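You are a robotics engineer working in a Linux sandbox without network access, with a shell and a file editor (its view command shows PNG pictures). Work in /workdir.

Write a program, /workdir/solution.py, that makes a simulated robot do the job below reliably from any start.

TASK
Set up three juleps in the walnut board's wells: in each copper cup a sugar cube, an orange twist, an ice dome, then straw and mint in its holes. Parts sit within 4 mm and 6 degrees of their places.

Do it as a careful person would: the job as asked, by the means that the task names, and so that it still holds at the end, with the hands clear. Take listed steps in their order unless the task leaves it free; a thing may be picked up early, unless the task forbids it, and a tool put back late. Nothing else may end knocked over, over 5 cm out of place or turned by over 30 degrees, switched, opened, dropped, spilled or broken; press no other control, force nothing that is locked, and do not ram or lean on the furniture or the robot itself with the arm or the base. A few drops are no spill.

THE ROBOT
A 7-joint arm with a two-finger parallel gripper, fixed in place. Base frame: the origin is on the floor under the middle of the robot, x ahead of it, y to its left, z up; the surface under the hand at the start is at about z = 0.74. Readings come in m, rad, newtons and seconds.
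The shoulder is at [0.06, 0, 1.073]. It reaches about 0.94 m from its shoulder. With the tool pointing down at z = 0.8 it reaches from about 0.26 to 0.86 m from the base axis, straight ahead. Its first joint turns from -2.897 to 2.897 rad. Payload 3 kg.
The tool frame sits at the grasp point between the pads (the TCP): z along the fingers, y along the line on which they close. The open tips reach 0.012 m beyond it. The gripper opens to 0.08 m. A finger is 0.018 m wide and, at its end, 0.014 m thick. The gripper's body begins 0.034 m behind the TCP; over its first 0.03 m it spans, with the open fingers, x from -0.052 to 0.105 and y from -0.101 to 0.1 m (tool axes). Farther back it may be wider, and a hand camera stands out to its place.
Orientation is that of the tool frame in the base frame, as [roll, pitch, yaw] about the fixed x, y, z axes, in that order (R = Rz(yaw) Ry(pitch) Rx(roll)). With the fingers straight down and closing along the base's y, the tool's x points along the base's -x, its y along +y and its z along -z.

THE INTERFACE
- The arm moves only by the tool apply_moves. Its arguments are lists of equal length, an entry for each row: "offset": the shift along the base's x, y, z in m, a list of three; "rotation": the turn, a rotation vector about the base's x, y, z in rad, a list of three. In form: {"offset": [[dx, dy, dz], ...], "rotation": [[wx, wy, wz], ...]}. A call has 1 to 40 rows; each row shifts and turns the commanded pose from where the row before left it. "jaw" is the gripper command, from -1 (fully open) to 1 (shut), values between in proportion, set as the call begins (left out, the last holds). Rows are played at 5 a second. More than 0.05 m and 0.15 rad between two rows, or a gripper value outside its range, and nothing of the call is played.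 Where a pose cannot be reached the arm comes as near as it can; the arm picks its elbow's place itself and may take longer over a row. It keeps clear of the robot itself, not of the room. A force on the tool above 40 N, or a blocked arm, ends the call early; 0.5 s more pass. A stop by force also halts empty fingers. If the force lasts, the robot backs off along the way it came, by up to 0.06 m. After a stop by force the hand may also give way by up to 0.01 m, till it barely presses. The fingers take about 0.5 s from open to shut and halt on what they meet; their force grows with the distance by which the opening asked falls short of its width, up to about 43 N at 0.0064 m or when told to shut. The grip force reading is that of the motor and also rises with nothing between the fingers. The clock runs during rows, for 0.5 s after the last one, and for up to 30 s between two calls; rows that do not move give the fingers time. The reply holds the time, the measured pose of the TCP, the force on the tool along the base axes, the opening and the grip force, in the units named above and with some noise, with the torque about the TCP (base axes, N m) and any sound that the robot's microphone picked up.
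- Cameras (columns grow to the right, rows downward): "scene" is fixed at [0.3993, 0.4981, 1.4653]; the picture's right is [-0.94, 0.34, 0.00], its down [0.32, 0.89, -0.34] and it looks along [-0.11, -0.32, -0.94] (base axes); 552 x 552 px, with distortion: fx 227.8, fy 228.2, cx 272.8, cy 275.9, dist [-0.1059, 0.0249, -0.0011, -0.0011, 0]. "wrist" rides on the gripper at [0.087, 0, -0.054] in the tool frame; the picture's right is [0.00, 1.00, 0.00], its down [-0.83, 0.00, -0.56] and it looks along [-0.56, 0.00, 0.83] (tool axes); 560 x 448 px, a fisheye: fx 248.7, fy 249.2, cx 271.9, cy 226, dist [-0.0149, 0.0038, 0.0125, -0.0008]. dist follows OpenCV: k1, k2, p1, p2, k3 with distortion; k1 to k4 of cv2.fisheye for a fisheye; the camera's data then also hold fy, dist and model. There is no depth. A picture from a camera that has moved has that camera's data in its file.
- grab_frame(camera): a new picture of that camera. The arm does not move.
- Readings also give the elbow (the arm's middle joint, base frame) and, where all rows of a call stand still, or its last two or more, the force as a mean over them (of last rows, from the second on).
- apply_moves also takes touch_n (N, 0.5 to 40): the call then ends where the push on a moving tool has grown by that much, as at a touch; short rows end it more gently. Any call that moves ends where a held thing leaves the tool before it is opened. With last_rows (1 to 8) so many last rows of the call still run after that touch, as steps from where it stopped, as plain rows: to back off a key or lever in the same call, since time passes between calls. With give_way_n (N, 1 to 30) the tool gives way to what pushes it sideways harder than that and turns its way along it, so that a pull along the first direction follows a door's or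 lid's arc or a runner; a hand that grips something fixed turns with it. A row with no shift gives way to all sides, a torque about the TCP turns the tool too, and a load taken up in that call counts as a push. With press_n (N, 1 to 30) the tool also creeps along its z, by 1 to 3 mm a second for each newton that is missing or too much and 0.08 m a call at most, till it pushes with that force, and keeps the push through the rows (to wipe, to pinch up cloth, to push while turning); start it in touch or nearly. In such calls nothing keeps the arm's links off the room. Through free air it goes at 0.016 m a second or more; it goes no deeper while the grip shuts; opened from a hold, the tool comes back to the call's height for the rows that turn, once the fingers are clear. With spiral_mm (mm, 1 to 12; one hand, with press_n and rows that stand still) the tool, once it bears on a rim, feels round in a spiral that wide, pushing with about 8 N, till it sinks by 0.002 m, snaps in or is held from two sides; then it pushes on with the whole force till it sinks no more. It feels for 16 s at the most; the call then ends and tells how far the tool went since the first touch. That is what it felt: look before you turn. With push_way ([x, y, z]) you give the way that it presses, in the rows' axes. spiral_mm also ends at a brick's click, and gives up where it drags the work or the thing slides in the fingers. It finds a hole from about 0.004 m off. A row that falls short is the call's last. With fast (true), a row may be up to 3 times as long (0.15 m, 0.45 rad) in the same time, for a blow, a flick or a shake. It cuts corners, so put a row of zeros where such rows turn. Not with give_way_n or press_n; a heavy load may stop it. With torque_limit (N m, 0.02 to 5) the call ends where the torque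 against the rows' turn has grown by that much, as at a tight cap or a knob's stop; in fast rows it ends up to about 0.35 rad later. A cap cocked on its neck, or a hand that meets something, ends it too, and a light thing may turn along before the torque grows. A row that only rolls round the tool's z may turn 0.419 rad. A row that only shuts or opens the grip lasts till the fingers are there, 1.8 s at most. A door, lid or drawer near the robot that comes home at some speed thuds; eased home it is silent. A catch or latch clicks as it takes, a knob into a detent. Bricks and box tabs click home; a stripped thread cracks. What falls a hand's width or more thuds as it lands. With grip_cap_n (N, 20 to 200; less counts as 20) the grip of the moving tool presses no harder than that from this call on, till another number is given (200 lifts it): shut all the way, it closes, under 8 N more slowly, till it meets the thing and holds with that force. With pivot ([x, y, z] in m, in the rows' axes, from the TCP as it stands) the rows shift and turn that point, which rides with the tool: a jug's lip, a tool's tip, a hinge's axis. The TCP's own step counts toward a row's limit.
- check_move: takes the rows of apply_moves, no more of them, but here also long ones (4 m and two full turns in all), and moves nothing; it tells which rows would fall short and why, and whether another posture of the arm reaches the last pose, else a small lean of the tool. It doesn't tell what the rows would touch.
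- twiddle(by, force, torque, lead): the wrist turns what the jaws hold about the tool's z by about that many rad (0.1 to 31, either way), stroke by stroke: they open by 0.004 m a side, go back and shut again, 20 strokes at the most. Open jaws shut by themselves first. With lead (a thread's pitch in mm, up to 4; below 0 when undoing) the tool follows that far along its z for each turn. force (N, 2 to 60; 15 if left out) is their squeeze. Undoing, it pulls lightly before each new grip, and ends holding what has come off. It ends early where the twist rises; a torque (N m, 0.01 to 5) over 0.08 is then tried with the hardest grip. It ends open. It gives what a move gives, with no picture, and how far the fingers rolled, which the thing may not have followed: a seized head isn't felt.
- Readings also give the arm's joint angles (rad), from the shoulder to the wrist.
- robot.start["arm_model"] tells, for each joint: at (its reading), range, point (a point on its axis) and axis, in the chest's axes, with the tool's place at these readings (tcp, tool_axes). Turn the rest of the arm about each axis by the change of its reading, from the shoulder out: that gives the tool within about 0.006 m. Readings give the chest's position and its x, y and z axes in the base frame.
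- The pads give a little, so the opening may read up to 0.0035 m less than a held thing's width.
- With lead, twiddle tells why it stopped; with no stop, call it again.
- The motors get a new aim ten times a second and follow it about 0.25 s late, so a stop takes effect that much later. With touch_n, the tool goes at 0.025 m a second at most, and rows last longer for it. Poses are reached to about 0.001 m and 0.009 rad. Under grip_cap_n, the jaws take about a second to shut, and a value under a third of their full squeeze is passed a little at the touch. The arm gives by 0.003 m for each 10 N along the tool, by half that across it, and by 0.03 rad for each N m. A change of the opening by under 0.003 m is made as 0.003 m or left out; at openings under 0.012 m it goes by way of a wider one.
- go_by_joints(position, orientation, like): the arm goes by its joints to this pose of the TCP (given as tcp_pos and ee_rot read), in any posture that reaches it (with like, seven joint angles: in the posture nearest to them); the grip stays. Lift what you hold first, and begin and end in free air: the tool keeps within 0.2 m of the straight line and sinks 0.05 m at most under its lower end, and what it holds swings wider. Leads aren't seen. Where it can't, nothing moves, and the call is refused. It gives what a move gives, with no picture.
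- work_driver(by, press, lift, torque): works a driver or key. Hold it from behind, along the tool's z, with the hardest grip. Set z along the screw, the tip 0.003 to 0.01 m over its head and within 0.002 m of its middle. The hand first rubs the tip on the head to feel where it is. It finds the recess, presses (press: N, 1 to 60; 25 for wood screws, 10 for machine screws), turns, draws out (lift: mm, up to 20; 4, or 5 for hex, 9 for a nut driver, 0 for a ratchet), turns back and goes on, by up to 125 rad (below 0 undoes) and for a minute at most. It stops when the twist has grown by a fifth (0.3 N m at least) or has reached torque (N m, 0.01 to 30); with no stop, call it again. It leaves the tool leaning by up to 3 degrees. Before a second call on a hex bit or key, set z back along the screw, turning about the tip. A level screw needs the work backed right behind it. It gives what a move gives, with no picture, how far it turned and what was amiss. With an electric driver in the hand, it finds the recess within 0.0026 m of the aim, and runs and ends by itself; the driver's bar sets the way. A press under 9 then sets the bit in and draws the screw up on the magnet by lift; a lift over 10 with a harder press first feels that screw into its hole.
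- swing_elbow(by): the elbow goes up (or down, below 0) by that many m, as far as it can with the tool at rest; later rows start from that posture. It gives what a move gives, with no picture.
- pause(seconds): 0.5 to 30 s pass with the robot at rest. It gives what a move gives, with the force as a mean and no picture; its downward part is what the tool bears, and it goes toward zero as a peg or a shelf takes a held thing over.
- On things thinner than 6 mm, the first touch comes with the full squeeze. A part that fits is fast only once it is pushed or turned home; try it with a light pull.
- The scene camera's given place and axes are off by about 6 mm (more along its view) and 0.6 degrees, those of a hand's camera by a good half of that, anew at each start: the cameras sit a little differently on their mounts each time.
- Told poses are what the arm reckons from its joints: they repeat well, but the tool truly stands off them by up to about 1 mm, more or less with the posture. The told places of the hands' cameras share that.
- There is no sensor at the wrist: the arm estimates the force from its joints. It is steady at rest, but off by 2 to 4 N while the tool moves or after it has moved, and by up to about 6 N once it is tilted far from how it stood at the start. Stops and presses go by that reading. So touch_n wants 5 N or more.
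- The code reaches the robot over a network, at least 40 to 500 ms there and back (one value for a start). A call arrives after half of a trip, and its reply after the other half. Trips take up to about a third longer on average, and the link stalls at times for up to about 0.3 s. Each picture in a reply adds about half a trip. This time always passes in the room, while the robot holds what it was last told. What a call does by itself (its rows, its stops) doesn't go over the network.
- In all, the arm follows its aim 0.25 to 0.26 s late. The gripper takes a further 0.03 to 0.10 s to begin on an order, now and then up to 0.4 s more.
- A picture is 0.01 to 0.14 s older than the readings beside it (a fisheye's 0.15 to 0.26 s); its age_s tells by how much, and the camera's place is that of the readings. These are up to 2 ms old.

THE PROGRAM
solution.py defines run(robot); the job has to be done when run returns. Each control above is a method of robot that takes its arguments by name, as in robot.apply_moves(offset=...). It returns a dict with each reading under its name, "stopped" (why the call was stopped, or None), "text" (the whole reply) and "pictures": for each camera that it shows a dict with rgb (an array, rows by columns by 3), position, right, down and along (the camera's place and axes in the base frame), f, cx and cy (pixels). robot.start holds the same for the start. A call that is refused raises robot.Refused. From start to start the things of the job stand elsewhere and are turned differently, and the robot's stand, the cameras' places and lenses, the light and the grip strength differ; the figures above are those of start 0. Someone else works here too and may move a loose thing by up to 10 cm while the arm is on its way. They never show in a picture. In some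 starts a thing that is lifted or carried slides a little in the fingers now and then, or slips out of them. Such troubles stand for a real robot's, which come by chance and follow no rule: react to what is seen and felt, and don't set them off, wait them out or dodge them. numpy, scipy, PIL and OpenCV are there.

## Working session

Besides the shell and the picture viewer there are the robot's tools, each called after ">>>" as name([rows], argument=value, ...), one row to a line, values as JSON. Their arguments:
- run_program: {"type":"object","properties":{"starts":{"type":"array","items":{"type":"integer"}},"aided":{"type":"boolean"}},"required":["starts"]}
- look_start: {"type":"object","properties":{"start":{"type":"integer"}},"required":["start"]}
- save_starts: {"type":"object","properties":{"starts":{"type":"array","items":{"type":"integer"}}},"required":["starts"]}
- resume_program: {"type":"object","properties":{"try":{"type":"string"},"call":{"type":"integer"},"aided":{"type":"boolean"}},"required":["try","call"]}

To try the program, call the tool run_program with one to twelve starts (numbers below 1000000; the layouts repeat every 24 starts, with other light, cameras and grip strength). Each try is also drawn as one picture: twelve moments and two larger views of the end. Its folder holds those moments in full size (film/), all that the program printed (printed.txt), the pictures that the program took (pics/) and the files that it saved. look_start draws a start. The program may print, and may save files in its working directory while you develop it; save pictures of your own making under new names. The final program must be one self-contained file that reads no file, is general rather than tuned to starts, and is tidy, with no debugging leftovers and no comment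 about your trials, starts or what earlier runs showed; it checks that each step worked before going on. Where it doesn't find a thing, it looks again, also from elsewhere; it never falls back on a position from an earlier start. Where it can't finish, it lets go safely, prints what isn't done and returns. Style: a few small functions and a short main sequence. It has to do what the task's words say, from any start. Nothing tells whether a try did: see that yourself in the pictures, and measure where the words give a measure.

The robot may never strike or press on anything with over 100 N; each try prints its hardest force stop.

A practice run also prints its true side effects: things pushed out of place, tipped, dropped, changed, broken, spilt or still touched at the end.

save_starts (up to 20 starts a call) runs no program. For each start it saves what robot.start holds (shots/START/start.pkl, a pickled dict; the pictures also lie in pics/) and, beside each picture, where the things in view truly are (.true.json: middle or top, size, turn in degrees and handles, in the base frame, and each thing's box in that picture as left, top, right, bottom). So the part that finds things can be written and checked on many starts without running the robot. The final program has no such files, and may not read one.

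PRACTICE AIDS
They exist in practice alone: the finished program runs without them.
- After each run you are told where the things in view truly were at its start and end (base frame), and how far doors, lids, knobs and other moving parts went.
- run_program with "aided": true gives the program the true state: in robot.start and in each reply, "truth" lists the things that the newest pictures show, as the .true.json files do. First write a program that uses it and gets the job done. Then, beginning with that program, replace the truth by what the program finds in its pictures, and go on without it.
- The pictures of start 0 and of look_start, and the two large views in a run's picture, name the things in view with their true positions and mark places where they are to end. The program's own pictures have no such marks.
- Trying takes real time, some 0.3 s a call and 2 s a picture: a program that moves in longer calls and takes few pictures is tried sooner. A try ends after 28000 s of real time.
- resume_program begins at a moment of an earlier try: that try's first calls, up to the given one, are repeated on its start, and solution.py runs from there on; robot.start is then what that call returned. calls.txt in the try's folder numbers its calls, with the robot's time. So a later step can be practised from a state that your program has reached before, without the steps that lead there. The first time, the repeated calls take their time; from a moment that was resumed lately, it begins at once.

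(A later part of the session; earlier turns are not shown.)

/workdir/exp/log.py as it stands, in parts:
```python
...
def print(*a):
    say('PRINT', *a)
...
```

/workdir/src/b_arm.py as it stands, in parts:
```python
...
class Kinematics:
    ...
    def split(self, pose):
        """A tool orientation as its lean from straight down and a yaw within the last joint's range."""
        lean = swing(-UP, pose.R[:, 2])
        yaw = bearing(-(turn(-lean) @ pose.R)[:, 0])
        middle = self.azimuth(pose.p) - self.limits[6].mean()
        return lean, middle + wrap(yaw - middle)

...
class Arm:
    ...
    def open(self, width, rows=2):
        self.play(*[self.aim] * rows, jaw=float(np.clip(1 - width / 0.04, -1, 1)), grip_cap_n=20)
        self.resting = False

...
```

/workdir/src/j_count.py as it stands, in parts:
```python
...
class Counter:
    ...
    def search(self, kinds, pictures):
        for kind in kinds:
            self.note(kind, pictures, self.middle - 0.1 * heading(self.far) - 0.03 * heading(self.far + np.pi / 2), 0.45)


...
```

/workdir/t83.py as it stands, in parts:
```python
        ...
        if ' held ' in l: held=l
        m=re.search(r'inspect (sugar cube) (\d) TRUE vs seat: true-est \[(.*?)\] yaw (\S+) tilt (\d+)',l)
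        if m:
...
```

```bash
cd /workdir; cat > sm.sh <<'Q'
#!/bin/bash
# usage: sm.sh run  -> per start: troubles and last inspection per part
for d in runs/$1_start*; do n=$(basename $d); echo "== $n $(grep END $d/log.txt | awk '{print $1,"calls",$5,"s"}')"
python3 - $d/log.txt <<'P'
import sys,re,collections
step=None; out=collections.OrderedDict(); seen={}; t0={}
for l in open(sys.argv[1]):
    w=l.split()
    if len(w)<3: continue
    if w[2]=='FIT': step=w[-2][:5]+w[-1]; out.setdefault(step,[]); t0[step]=w[0]
    elif w[2]=='PRINT':
        t=' '.join(w[3:]); t=re.sub(r'\b(a|an|the|copper|sugar|orange|ice|stalk) ','',t)[:26]; out.setdefault(step,[]).append('%s:%s'%(w[0],t))
    elif w[2]=='inspect':
        m=re.search(r'true-est \[(.*?)\] yaw (\S+) tilt (\d+)',l)
        if m:
            v=[float(x) for x in m.group(1).split()]; e=sum(x*x for x in v)**.5; y=0 if step[:3] in('cup','str','sta') or 'straw' in l else abs(float(m.group(2)))
            out[step].append('(%.1f %d %s%s)'%(e,y,m.group(3),' X' if e>4 or y>6 or int(m.group(3))>6 else ''))
        else: out[step].append('(?)')
    elif w[2]=='see':
        m=re.search(r'true-est \[(.*?)\] yaw (\S+) tilt (\d+) err \[(.*?)\] (\S+)',l)
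        if m:
            v=[float(x) for x in m.group(4).split()]; e=sum(x*x for x in v)**.5; tl=int(m.group(3)); tl=abs((tl+45)%90-45) if w[4]=='cube' else tl
            seen.setdefault(step,{})[w[4]]='(%s %.1f %d %d%s)'%(w[4][0],e,abs(float(m.group(5))),tl,' X' if e>3.5 or abs(float(m.group(5)))>5.5 or tl>5 else '')
    elif 'Traceback' in l: out.setdefault(step,[]).append('CRASH')
    elif w[2]=='laid': out[step].append('laid')
    elif w[2]=='poke': out[step].append('poke')
    elif w[2]=='UNWIND' and step: pass
    elif w[2]=='CAUGHT': out[step].append('c')
for k,v in out.items():
    if k in seen: v=v+[''.join(seen[k].values())]
    if len(v)!=1 or 'X' in v[0] or v[0][0]!='(':
        r=[]
        for x in v:
            key=x.split(':')[-1]
            if r and r[-1][1]==key: r[-1][2]+=1
            else: r.append([x,key,1])
        print('  ',k,'@'+t0.get(k,''),' '.join(x+('*%d'%n if n>1 else '') for x,_,n in r)[:330])
P
done
Q
./sm.sh 051
```

```text
== 051_start112 1457 calls 2390 s
   cup0 @162 c (0.8 0 0)
   twist1 @436 454:fingers met something besi*2 (c 1.4 0 0)(t 1.8 0 0)
   twist0 @503 516:fingers met something besi (c 1.8 0 0)(t 2.1 1 0)
   dome0 @624 (88.3 0 0 X)
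   straw1 @723 (88.2 0 0 X)
   stalk2 @834 laid (4.7 0 8 X) (3.2 0 4)*3
   stalk1 @1034 laid (84.8 0 4 X)*6
   stalk0 @1319 1333:mint isn't where it was laid (3.9 0 7 X) (3.7 0 2)
== 051_start113 1505 calls 2734 s
   cube2 @199 poke*4 (c 0.9 0 0)
   cube1 @365 389:cube isn't where it was (c 0.7 0 0)
   twist0 @574 590:fingers met something besi*7 (c 2.1 1 0)(t 1.1 1 0)
   dome1 @757 777:dome slipped from fingers (1.4 0 0)
   dome0 @822 (88.6 0 0 X)
   straw1 @905 (89.1 0 0 X)
   stalk2 @1021 (3.9 0 8 X) (2.9 0 4) (3.0 0 5) (3.9 0 4) (2.9 0 4)
   stalk1 @1231 1252:fingers missed mint stalk*2 1284:mint isn't where it was laid (4.5 0 8 X) (3.8 0 7 X) (3.9 0 6)
   stalk0 @1452 1467:fingers missed mint stalk*3 1503:mint is out of reach 1503:not done: mint of julep 1
== 051_start114 1980 calls 3418 s
   cube2 @203 poke*3 (c 0.3 0 0)
   twist1 @494 507:fingers met something besi*2 (c 2.6 0 0)(t 0.6 1 0)
   twist0 @557 570:fingers met something besi*2 (c 0.2 0 0)(t 1.5 1 0)
   dome2 @617 (172.4 3 0 X)
   straw2 @745 c (0.8 0 0)
   straw0 @888 c (88.1 0 0 X)
   stalk2 @959 (4.2 0 7 X) (3.7 0 6)*2 (3.8 0 6) (3.8 0 5) (4.5 0 8 X) (3.7 0 6)*2 (3.8 0 6) (4.7 0 6 X) (3.7 0 6)*3 1523:not done: mint of julep 3
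   stalk1 @1523 laid (4.3 0 7 X) (5.2 0 8 X) (4.0 0 6) (3.8 0 4) (4.0 0 4) (3.0 0 4)
   stalk0 @1822 1844:fingers missed mint stalk 1860:mint isn't where it was laid (85.2 0 4 X)*2
== 051_start115 2439 calls 4213 s
   cup0 @166 196:cup isn't where it was 227:cup doesn't hang as it sho*5 (1.5 0 0)
   cube2 @415 laid (c 0.9 0 0)
   cube0 @554 poke*2 (c 0.8 1 0)
   twist2 @675 poke*4 (c 1.0 0 0)(t 1.0 1 0)
   stalk2 @1221 (4.3 0 8 X) (3.2 0 2)
   stalk1 @1314 laid (3.8 0 7 X) (4.8 0 8 X)*4 (4.7 0 6 X) (4.8 0 8 X)*2 c (3.8 0 7 X) (4.7 0 8 X) (5.4 0 8 X) (4.7 0 6 X) 1893:not done: mint of julep 2
   stalk0 @1893 laid (6.2 0 7 X) (4.3 0 8 X) (4.3 0 6 X) (3.2 0 6) (3.3 0 6) (2.4 0 8 X) (3.0 0 8 X) (2.4 0 3) (3.8 0 6) (3.8 0 8 X) (3.0 0 8 X) (2.3 0 2) 2437:not done: mint of julep 1
== 051_start116 1934 calls 3177 s
   cube1 @283 poke*2 (c 1.4 0 0)
   twist0 @552 568:fingers met something besi*8 683:twist is out of reach 683:not done: twist of julep 1
   dome0 @763 (87.3 1 0 X)
   straw0 @925 (86.5 0 0 X)
   stalk2 @996 (4.1 0 7 X) (4.5 0 5 X) (2.8 0 4)
   stalk1 @1133 laid (3.9 0 7 X) (4.0 0 3 X) (5.5 0 6 X) (6.4 0 8 X) (4.0 0 4 X) (4.8 0 6 X) (3.1 0 3)
   stalk0 @1463 laid (85.0 0 3 X)*10
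== 051_start118 1533 calls 2461 s
   cup0 @163 c*15 332:cup catches on edge of its c*9 (0.8 0 0)
   cube0 @627 laid poke*3 (c 2.6 1 0)
   twist0 @870 883:fingers met something besi (c 2.7 0 0)(t 1.6 1 0)
   stalk2 @1221 (5.6 0 8 X) (3.3 0 5)
   stalk0 @1370 1379:arm met something on its w*2 laid (4.5 0 8 X) c (3.1 0 2)
== 051_start119 2192 calls 3248 s
   cup2 @78 c*15 262:cup catches on edge of its 280:cup isn't where it was c*15 460:cup catches on edge of its 478:cup isn't where it was c*15 673:cup catches on edge of its c*15 860:cup catches on edge of its 878:cup isn't where it was c*15 1063:cup catches on edge of its 1087:cup isn't where it was*2 (1.7 0 0)
   cup1 @1153 1172:cup slipped from fingers 1243:no cup can be found 1243:not done: cup of julep 2
   cup0 @1243 1307:no cup can be found 1307:not done: cup of julep 1
   cube2 @1307 laid poke 1457:not done: cube of julep 2 1457:not done: cube of julep 1 (c 2.1 2 0)
   twist2 @1457 1510:not done: twist of julep 2 1510:not done: twist of julep 1 (c 2.0 1 0)(t 1.4 0 0)
   dome2 @1510 1524:dome isn't where it was (1.3 2 0) 1560:not done: dome of julep 2 1560:not done: dome of julep 1
   straw2 @1560 1676:fingers missed straw*2 c*2 (489.7 0 0 X) 1887:straw didn't arrive in its (490.6 0 0 X) 2016:not done: straw of julep 2 2016:not done: straw of julep 1
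   stalk2 @2016 2035:mint slipped from fingers 2064:mint isn't where it was laid (389.2 0 83 X)*2 2188:not done: mint of julep 2 2188:not done: mint of julep 1
== 051_start131 1111 calls 1784 s
   twist2 @391 poke (c 1.0 0 0)(t 1.8 2 0)
   dome0 @659 (88.2 0 0 X)
   straw0 @829 (89.2 0 0 X)
   stalk2 @897 (231.9 0 88 X)*2
   stalk1 @982 laid (5.3 0 7 X) (2.1 0 2)
   stalk0 @1109 1109:mint is out of reach 1109:not done: mint of julep 1
```

```bash
cd /workdir; wc -l src/*.py; cat src/a_geom.py; cat sm.sh lg.sh lr.sh
```

```text
   180 src/a_geom.py
   159 src/b_arm.py
   148 src/c_pic.py
   101 src/d_cal.py
   218 src/e_find.py
    79 src/f_peek.py
   202 src/f_stick.py
   151 src/g_room.py
   145 src/h_plan.py
   112 src/h_push.py
   194 src/i_hand.py
   126 src/j_count.py
   477 src/k_job.py
  2292 total
"""Sets up three juleps in the walnut board's wells, as the recipe card shows them.

The hand camera surveys the counter and finds the parts. Each part is then looked at closely, gripped in
a way that keeps the hand clear at both ends, put in its place and checked there.
"""
from collections import namedtuple
from contextlib import suppress
from copy import copy
from itertools import chain, islice, product

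import cv2
import numpy as np
from scipy import ndimage
from scipy.optimize import least_squares
from scipy.spatial.transform import Rotation

UP = np.array([0.0, 0.0, 1.0])
TOOL_DOWN = np.diag([-1.0, 1.0, -1.0])
LENS = np.array([0.087, 0.0, -0.054])      # the hand camera's nominal place in the tool frame
PAD = (0.009, 0.0092, 0.0094)              # a finger pad's half width, thickness and reach beyond the TCP
FINGERTIP = 0.012

COUNTER = 0.74
FLOOR = 0.004                              # the thickness of a cup's floor, of the dish and of the ice pan
BOARD_SIZE = (0.135, 0.0475, 0.022)        # half length, half width, height
WELL_PITCH, WELL_RADIUS, WELL_DEPTH = 0.088, 0.0264, 0.010
CUP_HEIGHT, CUP_MOUTH, CUP_FOOT, CUP_INSIDE = 0.095, 0.0282, 0.0242, 0.022
HOLE_HEIGHT, HOLE_DEPTH, HOLE_OFFSET, HOLE_RADIUS = 0.078, 0.056, 0.0125, 0.0041
CUBE_SIDE, TWIST_TOP = 0.015, 0.0115
STICK, CROWN = 0.1245, 0.110               # the length of a straw or stalk; where a stalk's leaves sit
STRAW_RADIUS, STEM_RADIUS = 0.0035, 0.0022
BLOCK_DEPTH = 0.03                         # of the holes in which straws and stalks are stored
POKE_HEIGHT = 0.0028                       # of a stalk's tip over a cup's floor while it nudges

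# outline: (height, radius) pairs. seat: where its foot belongs, in the frame of what carries it.
# grip: the height at which it is held. tilts: of the tool against its axis, the best first.
# sides: the yaws at which it can be gripped. turns: in how many positions round its axis it looks the same.
# width: between the pads. pinch: the opening asked to hold it. opening: to reach round it.
Kind = namedtuple("Kind", "name outline seat grip tilts sides turns width pinch opening")
ROUND = 24
ALL_ROUND = tuple(np.arange(ROUND) * 2 * np.pi / ROUND)
BOARD = Kind("walnut board", None, None, None, None, None, 2, None, None, None)
CUP = Kind("copper cup", ((0, 0.026), (CUP_HEIGHT, 0.030)), (0, 0, BOARD_SIZE[2] - WELL_DEPTH),
           0.084, (0, 0.2, -0.2, 0.4, -0.4, 0.6, -0.6, 0.8, 1.0), ALL_ROUND, ROUND, 0.0585, 0.054, 0.072)
CUBE = Kind("sugar cube", ((0, 0.0105), (CUBE_SIDE, 0.0105)), (0, -0.009, FLOOR),
            0.0178, (0, 0.2, -0.2, 0.3, -0.3), ALL_ROUND[::6], 4, 0.0144, 0.011, 0.024)
TWIST = Kind("orange twist", ((0, 0.012), (0.014, 0.012)), (0, 0.0095, FLOOR),
             0.0132, (0, 0.2, -0.2, 0.3, -0.3), ALL_ROUND[::12], 1, 0.0144, 0.011, 0.023)
DOME = Kind("ice dome", ((0, 0.023), (0.05, 0.026), (0.052, 0.029), (0.066, 0.026), (0.076, 0.016), (0.08, 0.003)),
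            (0, 0, 0.045), 0.056, (0, 0.15, -0.15, 0.3, -0.3, 0.55, 0.8, 1.0), ALL_ROUND[1::2], 2, 0.056, 0.051, 0.068)
STRAW = Kind("straw", ((0, STRAW_RADIUS), (STICK, STRAW_RADIUS)), (HOLE_OFFSET, 0, HOLE_HEIGHT - HOLE_DEPTH),
             0.113, (0, 0.2, -0.15, 0.4, 0.6), ALL_ROUND, ROUND, 0.007, 0.0069, 0.018)
MINT = Kind("mint stalk", ((0, STEM_RADIUS), (0.098, STEM_RADIUS), (0.103, 0.012), (CROWN, 0.0155), (0.118, 0.012),
                           (STICK, 0.003)), (-HOLE_OFFSET, 0, HOLE_HEIGHT - HOLE_DEPTH),
            CROWN, (0, 0.3, 0.75, 0.9, 0.62, 1.1, 1.3, 1.45), ALL_ROUND, ROUND, 0.030, 0.026, 0.039)
KINDS = (BOARD, CUP, CUBE, TWIST, DOME, STRAW, MINT)


# ------------------------------------------------------------------ geometry

def unit(v):
    v = np.asarray(v, float)
    return v / (np.linalg.norm(v, axis=-1, keepdims=True) + 1e-12)


def turn(vector):
    return cv2.Rodrigues(np.asarray(vector, float))[0]


def turn_vector(matrix):
    return Rotation.from_matrix(matrix).as_rotvec()


def wrap(angle, period=2 * np.pi):
    return (angle + period / 2) % period - period / 2


def heading(angle):
    return np.array([np.cos(angle), np.sin(angle), 0.0])


def bearing(v):
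    return np.arctan2(v[1], v[0])


def at_height(p, z):
    return np.array([p[0], p[1], z])


def apart(a, b):
    """Distance between two places, seen from above."""
    return np.hypot(a[0] - b[0], a[1] - b[1])


def facing(yaw, tilt=0.0):
    """Tool axes with the fingers down, the camera looking along yaw, and the fingers tilted that way."""
    return turn(yaw * UP) @ turn([0.0, -tilt, 0.0]) @ TOOL_DOWN


def swing(a, b):
    """The shortest rotation vector that turns direction a into direction b."""
    axis = np.cross(a, b)
    return unit(axis) * np.arctan2(np.linalg.norm(axis), np.dot(a, b))


def ramp(x, low, high):
    """Goes from 0 at low to 1 at high."""
    return np.clip((x - low) / (high - low), 0.0, 1.0)


def circle(count):
    """Level directions all round."""
    angles = np.arange(count) * 2 * np.pi / count
    return np.c_[np.cos(angles), np.sin(angles), np.zeros(count)]


def ring_round(way, radius):
    """Eight offsets round a direction."""
    return radius * circle(8) @ turn(swing(UP, way)).T


def box_skin(low, high, step):
    """Points on the faces of a box."""
    axes = [np.linspace(a, b, int(abs(b - a) / step) + 2) for a, b in zip(low, high)]
    points = np.stack(np.meshgrid(*axes), -1).reshape(-1, 3)
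    return points[((points == low) | (points == high)).any(1)]


def thinned(points, cell):
    """One point from each small cube of space."""
    return points[np.unique(np.round(points / cell) @ [1e8, 1e4, 1.0], return_index=True)[1]]


class Pose(namedtuple("Pose", "p R")):
    """A place and three axes. pose @ other chains poses, pose(points) carries points out of its frame."""

    def __matmul__(self, other):
        return Pose(self.p + self.R @ other.p, self.R @ other.R)

    def __call__(self, points):
        return self.p + np.asarray(points) @ self.R.T

    def inverse(self):
        return Pose(-self.p @ self.R, self.R.T)

    def shifted(self, by):
        return Pose(self.p + by, self.R)

    def backed(self, by):
        return self.shifted(-by * self.R[:, 2])

    def spun(self, angle):
        return Pose(self.p, self.R @ turn(angle * UP))


class Part:
    """A thing of the job. Its frame sits under its middle, z along its axis, x to the right once it is in place."""

    def __init__(self, kind, foot, yaw=0.0, way=UP, quality=1.0):
        self.kind, self.quality = kind, quality
        self.pose = Pose(np.array(foot, float), turn(swing(UP, way)) @ turn(yaw * UP))

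    foot = property(lambda self: self.pose.p)
    way = property(lambda self: self.pose.R[:, 2])
    yaw = property(lambda self: bearing(self.pose.R[:, 0]))
    middle = property(lambda self: self.pose(UP * (self.kind.outline[-1][0] / 2 if self.kind.outline else 0.0)))

    def face(self, yaw):
        """Of the positions that the pictures can't tell apart, takes the one nearest to yaw."""
        self.pose = self.pose.spun(yaw + wrap(self.yaw - yaw, 2 * np.pi / max(self.kind.turns, 2)) - self.yaw)
        return self


def skin(kind, step=0.0015):
    """Points on the surface of a thing, in its own frame."""
    if kind is BOARD:
        return box_skin([-BOARD_SIZE[0], -BOARD_SIZE[1], BOARD_SIZE[2]], BOARD_SIZE, step)
    corners = np.array([(0.0, 0.0), *kind.outline, (kind.outline[-1][0], 0.0)])
    rings = np.vstack([np.linspace(a, b, int(np.linalg.norm(b - a) / step) + 2) for a, b in zip(corners, corners[1:])])
    return np.vstack([height * UP + radius * circle(int(2 * np.pi * radius / step) + 3) for height, radius in rings])
#!/bin/bash
# usage: sm.sh run  -> per start: troubles and last inspection per part
for d in runs/$1_start*; do n=$(basename $d); echo "== $n $(grep END $d/log.txt | awk '{print $1,"calls",$5,"s"}')"
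python3 - $d/log.txt <<'P'
import sys,re,collections
step=None; out=collections.OrderedDict(); seen={}; t0={}
for l in open(sys.argv[1]):
    w=l.split()
    if len(w)<3: continue
    if w[2]=='FIT': step=w[-2][:5]+w[-1]; out.setdefault(step,[]); t0[step]=w[0]
    elif w[2]=='PRINT':
        t=' '.join(w[3:]); t=re.sub(r'\b(a|an|the|copper|sugar|orange|ice|stalk) ','',t)[:26]; out.setdefault(step,[]).append('%s:%s'%(w[0],t))
    elif w[2]=='inspect':
        m=re.search(r'true-est \[(.*?)\] yaw (\S+) tilt (\d+)',l)
        if m:
            v=[float(x) for x in m.group(1).split()]; e=sum(x*x for x in v)**.5; y=0 if step[:3] in('cup','str','sta') or 'straw' in l else abs(float(m.group(2)))
            out[step].append('(%.1f %d %s%s)'%(e,y,m.group(3),' X' if e>4 or y>6 or int(m.group(3))>6 else ''))
        else: out[step].append('(?)')
    elif w[2]=='see':
        m=re.search(r'true-est \[(.*?)\] yaw (\S+) tilt (\d+) err \[(.*?)\] (\S+)',l)
        if m:
            v=[float(x) for x in m.group(4).split()]; e=sum(x*x for x in v)**.5; tl=int(m.group(3)); tl=abs((tl+45)%90-45) if w[4]=='cube' else tl
            seen.setdefault(step,{})[w[4]]='(%s %.1f %d %d%s)'%(w[4][0],e,abs(float(m.group(5))),tl,' X' if e>3.5 or abs(float(m.group(5)))>5.5 or tl>5 else '')
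    elif 'Traceback' in l: out.setdefault(step,[]).append('CRASH')
    elif w[2]=='laid': out[step].append('laid')
    elif w[2]=='poke': out[step].append('poke')
    elif w[2]=='UNWIND' and step: pass
    elif w[2]=='CAUGHT': out[step].append('c')
for k,v in out.items():
    if k in seen: v=v+[''.join(seen[k].values())]
    if len(v)!=1 or 'X' in v[0] or v[0][0]!='(':
        r=[]
        for x in v:
            key=x.split(':')[-1]
            if r and r[-1][1]==key: r[-1][2]+=1
            else: r.append([x,key,1])
        print('  ',k,'@'+t0.get(k,''),' '.join(x+('*%d'%n if n>1 else '') for x,_,n in r)[:330])
P
done
#!/bin/bash
# usage: lg.sh run_dir [from-pattern] [to-pattern]
sed -e 's/stopped in row \([0-9]*\): the force on the tool changed.*as the tool got/touch r\1/; s/; the commanded pose is now the measured one//; s/TRUE vs seat: true-est/T/; s/true-est/t-e/; s/  */ /g; s/\[ /[/g' runs/$1/log.txt | awk '{$2="";print}' | awk '{k=$0; sub(/^[0-9]+ +/,"",k); if(k!=p)print; p=k}' | cut -c1-170
#!/bin/bash
# usage: lr.sh run from to  (call numbers)
./lg.sh $1 | awk -v a=$2 -v b=$3 '$1>=a && $1<=b' | grep -v -E "CALL swing|settle|  level " | sed -e 's/ level \[.*//; s/thread_in/thr/; s/measure_load/ml/'
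```

```bash
cd /workdir; cat src/k_job.py
```

```text
# ------------------------------------------------------------------ taking a part

def look_closely(counter, part, yaw):
    """Measures a loose part from near by; raises Trouble if it isn't where it was."""
    hand, kind = counter.hand, part.kind
    hand.open(max(kind.opening, 0.05))
    pictures = hand.look_round(part.middle + 0.04 * UP * (kind in (CUP, DOME, STRAW)), yaw, 0.2 if kind is MINT else 0.16)
    if kind in (STRAW, MINT) and part.way[2] > 0.9:
        seen = sure([fit_planted(kind, pictures, part.pose(HOLE_DEPTH * UP) - HOLE_DEPTH * UP)], 0.6)
    else:
        seen = find(kind, pictures, part.middle, 0.02)
    seen = [other for other in seen if np.linalg.norm(other.middle - part.middle) < 0.006 and other.way @ part.way > 0.99]
    if not seen:
        counter.look_about([kind], part.middle)
        raise Trouble(f"a {kind.name} isn't where it was")
    spin = turn_vector(seen[0].pose.R.T @ part.pose.R)[2]
    part.pose = seen[0].pose.spun(spin - wrap(spin, 2 * np.pi / max(kind.turns, 2)) * (kind.turns != ROUND))


def approach(hand, part, grasp):
    hand.open(part.kind.opening)
    hand.travel((part.pose @ grasp).backed(0.04))
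    hand.raise_elbow()


def take(counter, part, grasp):
    """Goes the last way to a part, grips it and lifts it."""
    hand, goal = counter.hand, part.pose @ grasp
    try:
        if not hand.feel(goal):
            if np.linalg.norm(hand.pose.p - goal.p) > (0.007 if part.kind is MINT else 0.003):
                raise Trouble(f"the fingers met something beside a {part.kind.name}")
            hand.go(hand.aim.backed(0.001))
        hand.grip(part, grasp)
    except Trouble:
        counter.planner.shunned.append(goal)
        hand.open(part.kind.opening)
        hand.move(goal.backed(0.04), stride=0.015)
        raise
    counter.refresh()
    hand.go(hand.aim.shifted(0.008 * UP), hand.aim.shifted((0.03 if part.kind in (CUP, DOME) else 0.05) * UP), stride=0.015)


def fetch(counter, part, grasp):
    """Looks at a loose part and takes it, if it still lies there when the hand arrives."""
    hand = counter.hand
    for _ in range(2):
        look_closely(counter, part, hand.joints.split(part.pose @ grasp)[1])
        approach(hand, part, grasp)
        if still_shows(hand.snap(), part):
            break
    take(counter, part, grasp)
    hand.snap()


def showings(hand, pose):
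    """Tool poses, turned like this one, that show the foot of the load against bare marble; the nearest first."""
    low, shape = pose.R @ hand.held(0.015 * UP), hand.shape()
    sight = low - pose.R @ LENS
    for spot in sorted(hand.relief.open_spots()[:14], key=lambda spot: apart(spot, pose.p)):
        nears = (Pose(spot + sight * height / sight[2] - low, pose.R) for height in (0.05, 0.08, 0.12))
        yield from islice((near for near in nears
                           if hand.headroom(near, shape) <= 0 and hand.joints.solve(near) is not None), 1)


def measure_load(hand, pose):
    """Finds out how a cup, straw or stalk hangs from the fingers while the tool is turned like this pose."""
    kind = hand.load.kind
    for near in islice(chain([pose] * (kind is MINT), showings(hand, pose)), 4):
        hand.travel(near)
        picture = hand.snap()
        guess = picture.tool @ hand.held
        seen = fit_held_cup(picture, guess) if kind is CUP else fit_held(picture, kind, guess)
        if seen.quality > 0.65:
            hand.held = picture.tool.inverse() @ seen.pose
            return
    raise Trouble(f"a {kind.name} doesn't hang as it should")


def set_down(counter, pose):
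    """Lowers the load to a pose on the counter and leaves it there."""
    hand = counter.hand
    goal = clear_of_counter(pose @ hand.held.inverse(), hand.load.kind)
    hand.travel(goal.shifted(0.04 * UP))
    hand.feel(goal)
    hand.release()
    counter.refresh()


def put_back(counter):
    """Takes the load back to where it came from."""
    hand, part = counter.hand, counter.hand.load
    if part.kind in (STRAW, MINT) and part.way[2] > 0.9:
        depth = HOLE_DEPTH if part.foot[2] > COUNTER + 0.03 else BLOCK_DEPTH
        upright = turn(swing(part.way, UP)) @ part.pose.R
        thread_in(hand, Pose(part.pose(depth / 2 * UP) - depth / 2 * UP, upright), depth)
        hand.release()
    else:
        set_down(counter, part.pose)


def laying_place(counter, stalk, grasp):
    """A pose on the bare counter in which a stalk that is held so can be left, and then be taken from beyond its leaves."""
    planner, best = counter.planner.among(counter.things(stalk)), (np.inf, None)
    for spot, yaw in product(planner.relief.open_spots()[:16], ALL_ROUND[::2]):
        if best[0] > 0.5:
            laid = Part(MINT, spot + 0.003 * UP - 0.07 * heading(yaw), yaw, unit(heading(yaw) + 0.12 * UP)).pose
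            rolled = min((laid.spun(angle) for angle in ALL_ROUND), key=lambda pose: (pose @ grasp).R[2, 2])
            cost = 3 * planner.relief.fine(laid(skin(MINT, 0.004)) + 0.005 * UP)
            for pose in (laid @ grasp_on(MINT, 0.75, 0.0), clear_of_counter(rolled @ grasp, MINT)):
                cost += planner.best([(pose, 0.0)], MINT.opening)[0] if cost < best[0] else 0.0
            best = min(best, (cost, rolled), key=lambda option: option[0])
    if best[0] == np.inf:
        raise Missing("there is no room to lay a mint stalk out")
    return best[1]


def lay_out(counter, stalk, grasp):
    """Lays a stalk that is in the way, or hard to get at, on the bare counter."""
    hand, place = counter.hand, laying_place(counter, stalk, grasp)
    fetch(counter, stalk, grasp)
    set_down(counter, place)
    counter.note(MINT, hand.look_round(stalk.middle, hand.joints.split(hand.aim)[1], 0.22), stalk.middle, 0.06)
    counter.refresh()


def make_room(counter, kind, seat, host, cost):
    """Lays out a stalk if that makes it easier to bring a part of this kind; tells whether it did."""
    parts = [part for part in counter.loose if part.kind is kind]
    stalks = [stalk for stalk in counter.loose if stalk.kind is MINT
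              and (kind is MINT or any(counter.plan(part, seat, host, stalk)[0] < cost - 1.5 for part in parts
                                       if apart(part.middle, stalk.middle) < 0.2))]
    options = [(*counter.choose(crown_grasps(stalk), stalk), stalk) for stalk in stalks]
    risk, grasp, stalk = min(options, key=lambda option: option[0], default=(np.inf, None, None))
    if risk < cost - 1:
        lay_out(counter, stalk, grasp)
    return risk < cost - 1


def uncover(counter):
    """Takes away the stalks that lie across the dish, and looks for what they have hidden."""
    for stalk in [part for part in counter.loose if part.kind is MINT and part.way[2] < 0.9]:
        stem = stalk.pose(np.outer(np.linspace(0, STICK, 60), UP))
        under = stem[counter.hand.relief.dish_rim[counter.hand.relief.cells(stem)] > 0]
        grasp = counter.choose(crown_grasps(stalk), stalk)[1] if len(under) else None
        if grasp:
            lay_out(counter, stalk, grasp)
            counter.look_about((CUBE, TWIST), under.mean(0))


# ------------------------------------------------------------------ putting a part in its place

def over(hand, seat, height):
    """The tool's pose that holds its load this high over where it is let go."""
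    return release_pose(hand.load.kind, seat, hand.held.inverse()).shifted(height * UP)


def feel_in(hand, seat, depth):
    """Lowers the load into an opening this deep; tells whether it went in, and else lifts it off the rim again."""
    hand.settle(seat)
    hand.feel(hand.aim.shifted(UP * (over(hand, seat, 0.0).p[2] - hand.aim.p[2])))
    hand.snap()
    if hand.pose.p[2] - over(hand, seat, 0.0).p[2] < 0.005:
        return True
    sunk = seat.p[2] + depth - (hand.pose @ hand.held).p[2]
    slid = np.clip(sunk - 0.001, -0.003, 0.03 if hand.load.kind is STRAW else 0.003)
    hand.held = hand.held.shifted(slid * hand.held.R[:, 2])
    hand.go(hand.aim.shifted(UP * (0.01 + max(sunk - slid, 0.0))))
    return False


def set_cup(hand, seat):
    """Centres a cup over its well by sight and lowers it, trying a little to all sides if it catches."""
    seen = None
    for aside in 0.001 * np.vstack([np.zeros((3, 3)), 0.8 * circle(5), -1.5 * circle(7)]):
        if not seen or seen.quality < 0.6:
            measure_load(hand, over(hand, seat, 0.0))
            hand.travel(over(hand, seat, WELL_DEPTH + 0.018))
        hand.go(over(hand, seat, WELL_DEPTH + 0.008))
        picture = hand.snap()
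        seen, well = fit_cup_and_well(picture, picture.tool @ hand.held, seat)
        if seen.quality > 0.6:
            hand.held, seat = picture.tool.inverse() @ seen.pose, well
        hand.go(over(hand, seat.shifted(aside), WELL_DEPTH + 0.003))
        if feel_in(hand, seat.shifted(aside), WELL_DEPTH):
            return
    raise Trouble("a cup catches on the edge of its well")


def set_dome(hand, seat):
    depth = CUP_HEIGHT - DOME.seat[2]
    hand.travel(over(hand, seat, depth + 0.01))
    for aside in 0.002 * np.vstack([np.zeros(3), circle(4)]):
        hand.snap()
        hand.go(over(hand, seat.shifted(aside), depth - 0.002))
        if feel_in(hand, seat.shifted(aside), depth):
            return
    raise Trouble("an ice dome catches on its cup's rim")


def drop_in(hand, seat):
    """Holds a cube or twist just over its cup; a cube so level that it won't tumble as it lands."""
    hand.travel(over(hand, seat, 0.02))
    hand.snap()
    hand.go(over(hand, seat, 0.009))
    if hand.load.kind is CUBE:
        hand.level(over(hand, seat, 0.0).R)
    hand.feel(hand.aim.shifted(over(hand, seat, 0.0).p - hand.pose.p))
    hand.snap()
    if hand.load.kind is TWIST and hand.width < hand.span - 0.0003:
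        raise Trouble("a twist has rolled between the fingers")


def thread_in(hand, seat, depth=HOLE_DEPTH):
    """Feeds a straw or stalk into its hole, having measured how it hangs from the fingers."""
    for aside in 0.0012 * np.vstack([np.zeros((2, 3)), circle(6)]):
        measure_load(hand, over(hand, seat, 0.09))
        height = seat.p[2] + depth + 0.006 - (over(hand, seat, 0.0) @ hand.held).p[2]
        hand.travel(over(hand, seat, height + 0.012))
        hand.go(over(hand, seat.shifted(aside), height))
        hand.snap()
        if feel_in(hand, seat.shifted(aside), depth):
            return
    raise Trouble(f"a {hand.load.kind.name} doesn't find its hole")


def stand_up(counter, stalk, seat):
    """Takes a stalk from above and leans it, from the middle of its hole's floor, on the hole's outer wall."""
    hand, crown = counter.hand, stalk.pose(CROWN * UP)
    options = [(Pose(crown - aside * seat.R[:, 0], seat.R @ turn(lean) @ facing(side + yaw)).backed(0.004),
                abs(yaw) + 100 * aside + 4 * np.linalg.norm(lean))
               for side, yaw, aside, lean in product((0.0, np.pi), (0.0, 0.25, -0.25, 0.5, -0.5), (0.0, 0.003, 0.006),
                                                     np.vstack([np.zeros(3), 0.15 * circle(4), 0.3 * circle(4)]))]
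    grasp = counter.choose(options, stalk)[1]
    if not grasp:
        raise Missing("there is no room to stand a mint stalk up")
    approach(hand, stalk, grasp)
    take(counter, stalk, grasp)
    stalk.pose = seat.spun(stalk.yaw - bearing(seat.R[:, 0]))
    thread_in(hand, stalk.pose)
    wall = -seat.R[:, 0]
    leaning = Pose(seat.p - 0.0004 * wall, turn(swing(UP, 0.003 * wall + HOLE_DEPTH * UP)) @ stalk.pose.R)
    hand.feel((stalk.pose @ hand.held.inverse()).shifted(0.003 * UP))
    hand.go((leaning @ hand.held.inverse()).shifted(0.003 * UP), stride=0.004)
    hand.settle(leaning)
    hand.go(hand.aim.shifted(UP * (seat.p[2] - 0.0003 - (hand.pose @ hand.held).p[2])))
    hand.snap()
    hand.release()


def deliver(counter, part, seat):
    hand, kind = counter.hand, part.kind
    {CUP: set_cup, CUBE: drop_in, TWIST: drop_in, DOME: set_dome}.get(kind, thread_in)(hand, seat)
    hand.release()
    part.pose = seat


def bring(counter, kind, well):
    """Takes the handiest loose part of a kind to its seat at a well."""
    seat, host = counter.seat(kind, well), counter.host(kind, well)
    if kind in (CUBE, TWIST):
        uncover(counter)
    if not any(part.kind is kind for part in counter.loose):
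        counter.search([kind], counter.sweep(-0.03))
    plans = [(*counter.plan(part, seat, host), part) for part in counter.loose if part.kind is kind]
    if not plans:
        raise Missing(f"no {kind.name} can be found")
    cost, grasp, spin, part = min(plans, key=lambda option: option[0])
    if cost > 3.5 and make_room(counter, kind, seat, host, cost):
        return
    if cost == np.inf:
        raise Missing(f"a {kind.name} is out of reach")
    fetch(counter, part, grasp)
    deliver(counter, part, seat.spun(spin))
    counter.loose.remove(part)
    counter.placed[well][kind] = part
    counter.refresh()


def reseat(counter, part, seat):
    """Lifts a cup, dome or straw that sits badly, and puts it in again."""
    cost, grasp, spin = counter.plan(part, seat)
    if cost == np.inf:
        raise Missing(f"a {part.kind.name} sits badly and is out of reach")
    approach(counter.hand, part, grasp)
    take(counter, part, grasp)
    deliver(counter, part, seat.spun(spin))


# ------------------------------------------------------------------ nudging what lies in a cup

def peering_pose(hand, floor, yaw):
    """A pose that has the camera look down into a cup, past the stalk in hand."""
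    shape, stem, options = hand.shape(), hand.held(np.outer(np.linspace(0, STICK, 20), UP)) - LENS, []
    for aside, tilt, roll in product((0, 0.8, -0.8, 1.6, -1.6), (0.1, -0.1), (0, 0.3, -0.3, 0.55, -0.55)):
        R = turn(roll * heading(yaw + aside)) @ facing(yaw + aside, tilt)
        pose = Pose(floor(0.15 * UP) - R @ LENS, R)
        pose = pose.shifted(UP * max(hand.headroom(pose, shape), 0.0))
        if unit(stem @ R.T)[:, 2].min() > -np.cos(0.22):
            options.append((pose(LENS)[2] + 0.01 * (abs(aside) + abs(roll)), pose))
    postures = ((hand.joints.solve(pose), cost, pose) for cost, pose in options)
    options = [(cost + 0.03 * hand.joints.unease(q), pose) for q, cost, pose in postures if q is not None]
    if not options:
        raise Missing("a cup can't be looked into with a stalk in hand")
    return min(options, key=lambda option: option[0])[1]


def take_poker(counter, floor):
    """Takes a mint stalk; gives the tool's pose at which to work with it in a cup, or None if room had to be made."""
    plans = [(*counter.planner.among(counter.things(stalk)).poker(stalk, floor.shifted(POKE_HEIGHT * UP)), stalk)
             for stalk in counter.loose if stalk.kind is MINT and stalk.way[2] < 0.9]
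    cost, grasp, axes, stalk = min(plans, key=lambda option: option[0], default=(np.inf, None, None, None))
    if cost > 4.2 and make_room(counter, MINT, None, None, cost):
        return None
    if cost == np.inf:
        raise Missing("there is no stalk at hand to nudge with")
    fetch(counter, stalk, grasp)
    return Pose(floor(0.225 * UP), axes)


def flat(floor, poses):
    """The places and yaws of poses on a cup's floor."""
    poses = [floor.inverse() @ pose for pose in poses]
    return np.array([complex(*pose.p[:2]) for pose in poses]), np.array([bearing(pose.R[:, 0]) for pose in poses])


def poke(hand, axes, floor, start, end):
    """Lowers the stalk's tip to a cup's floor, pushes from start to end and takes it out again.
    Tells where the push began and ended; it has no end if the tip landed on something."""
    def tip_at(spot, height):
        return Pose(floor([spot.real, spot.imag, POKE_HEIGHT + height]) - axes @ hand.held.p, axes)

    def tip():
        return flat(floor, [hand.pose @ hand.held])[0][0]

    hand.travel(tip_at(start / 2, CUP_HEIGHT + 0.012))
    hand.go(tip_at(start, 0.04), tip_at(start, 0.018))
    hand.settle(tip_at(start, 0.0) @ hand.held)
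    began, ended = tip(), None
    if not hand.feel(hand.aim.shifted(UP * (tip_at(start, 0.0).p - hand.pose.p)[2])):
        sunk = (hand.pose @ hand.held).p[2] - floor.p[2]
        if sunk < 0.007:
            hand.held = hand.held.shifted(-sunk * hand.held.R[:, 2])
            hand.go(hand.aim.shifted(POKE_HEIGHT * UP))
    if (hand.pose @ hand.held).p[2] - floor.p[2] < 0.007:
        began = tip()
        hand.go(hand.aim.shifted(tip_at(end, 0.0).p - tip_at(began, 0.0).p), stride=0.0015)
        ended = tip()
    back = hand.aim.shifted(0.002 * unit(tip_at(start, 0.0).p - tip_at(end, 0.0).p))
    hand.go(back, back.shifted(0.02 * UP), tip_at(end / 2, CUP_HEIGHT + 0.012))
    return began, ended


def nudge(counter, well):
    """Pushes the cube and twist in a cup to their places with the tip of a mint stalk."""
    hand, floor = counter.hand, counter.floor(well)
    kinds = [kind for kind in (CUBE, TWIST) if kind in counter.placed[well]]
    nudger = Nudger(kinds, flat(floor, [counter.place(kind, well) for kind in kinds]), hand.dice)
    pose, last = take_poker(counter, floor), None
    if not pose:
        return
    peering = peering_pose(hand, floor, hand.joints.split(pose)[1])
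    for allowed in np.linspace(0.5, 0.9, 24):
        hand.travel(peering)
        parts = counter.contents(well, [hand.snap()])
        if len(parts) < len(kinds) or max(error(part, counter.place(part.kind, well)) for part in parts) < allowed:
            break
        state = flat(floor, [part.pose for part in parts])
        if last:
            nudger.learn(*last, state)
        stroke = nudger.plan(state)
        measure_load(hand, pose)
        last = state, *poke(hand, turn(swing(pose.R @ hand.held.R[:, 2], UP)) @ pose.R, floor, *stroke)
    put_back(counter)


# ------------------------------------------------------------------ checking and setting right

def inspect(counter, kind, well):
    """The part as it stands at its seat, or None."""
    hand, seat = counter.hand, counter.seat(kind, well)
    hand.open(max(hand.width, 0.06))
    if kind in (STRAW, MINT):
        yaws = counter.board.yaw + np.array([0.25, 0.75, 1.25, 1.75]) * np.pi
        yaws = sorted(yaws, key=lambda yaw: wrap(yaw - hand.joints.azimuth(seat.p) - 0.8))
        stick = fit_planted(kind, [hand.look(seat.p + 0.195 * UP - 0.1 * heading(yaw), yaw, 0.3) for yaw in yaws], seat.p)
        return stick if stick.quality > 0.6 else None
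    pictures = hand.look_round(seat(kind.outline[-1][0] * UP), hand.joints.split(hand.aim)[1], 0.14)
    return next(iter(find(kind, pictures, seat.p, 0.025, floor=seat.p[2])), None)


def error(part, seat):
    """How far a part is from its seat, as a share of the 4 mm and 6 degrees that are allowed."""
    turned = 0.0 if part.kind.turns == ROUND else wrap(part.yaw - bearing(seat.R[:, 0]), 2 * np.pi / part.kind.turns)
    return max(abs(part.foot[2] - seat.p[2]) / 0.004, apart(part.middle, seat.p) / 0.004,
               np.hypot(turned, np.arccos(min(part.way[2], 1.0))) / np.radians(6))


def check_contents(counter, kind, well):
    """Looks into a cup; tells whether what lies there is in its place, and else nudges it."""
    counter.hand.open(0.06)
    parts = counter.contents(well, counter.hand.look_round(counter.floor(well)(0.01 * UP), counter.board.yaw + np.pi / 2, 0.14, 0.06))
    if not any(part.kind is kind for part in parts):
        raise Missing(f"a {kind.name} doesn't show in its cup")
    if max(error(part, counter.place(part.kind, well)) for part in parts) < 0.72:
        return True
    nudge(counter, well)
    return False


def check(counter, kind, well):
    """Looks at a part that has been put in; tells whether it is in its place, and else tries to set it right."""
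    part, seat, place = counter.placed[well][kind], counter.seat(kind, well), counter.place(kind, well)
    seen = inspect(counter, kind, well)
    if not seen:
        del counter.placed[well][kind]
        counter.look_about([kind], seat.p)
        raise Trouble(f"a {kind.name} didn't arrive in its place")
    part.pose = seen.face(counter.board.yaw).pose if kind.turns != ROUND else seen.pose
    counter.refresh()
    if max(error(part, seat), error(part, place)) < {MINT: 0.95, STRAW: 0.9}.get(kind, 0.7):
        return True
    if kind is MINT:
        stand_up(counter, part, seat)
    else:
        reseat(counter, part, seat)
    return False


def recover(counter, kind, well):
    """Frees the hand after a trouble, and finds out where its load has got to."""
    hand, part = counter.hand, counter.hand.load
    if part and hand.holds(part.kind):
        with suppress(Trouble):
            return put_back(counter)
    if hand.load:
        spot, hand.load = hand.pose.p, None
        hand.open(parting(part.kind))
        hand.move(hand.aim.backed(0.04))
        if part in counter.loose and apart(spot, counter.seat(kind, well).p) < 0.03:
            counter.loose.remove(part)
            counter.placed[well][kind] = part
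        elif part in counter.loose:
            counter.loose.remove(part)
            counter.look_about([kind], spot)


def fit(counter, kind, well):
    """Brings a part of a kind to its place at a well; tells whether it is there."""
    troubled = False
    for _ in range(14):
        try:
            if troubled:
                troubled = False
                recover(counter, kind, well)
            if kind not in counter.placed[well]:
                bring(counter, kind, well)
            elif (check_contents if kind in (CUBE, TWIST) else check)(counter, kind, well):
                return True
        except Trouble as trouble:
            print(trouble)
            troubled = True
            if isinstance(trouble, Missing):
                break
    return False


def run(robot):
    hand = Hand(robot)
    counter = survey(hand)
    for kind, well in product(KINDS[1:], (2, 1, 0)):
        if not (counter.host(kind, well) and fit(counter, kind, well)):
            print(f"not done: the {kind.name} of julep {well + 1}")
    hand.travel(Pose(at_height(counter.board.foot, 1.1), facing(counter.far)))
    hand.snap()
```

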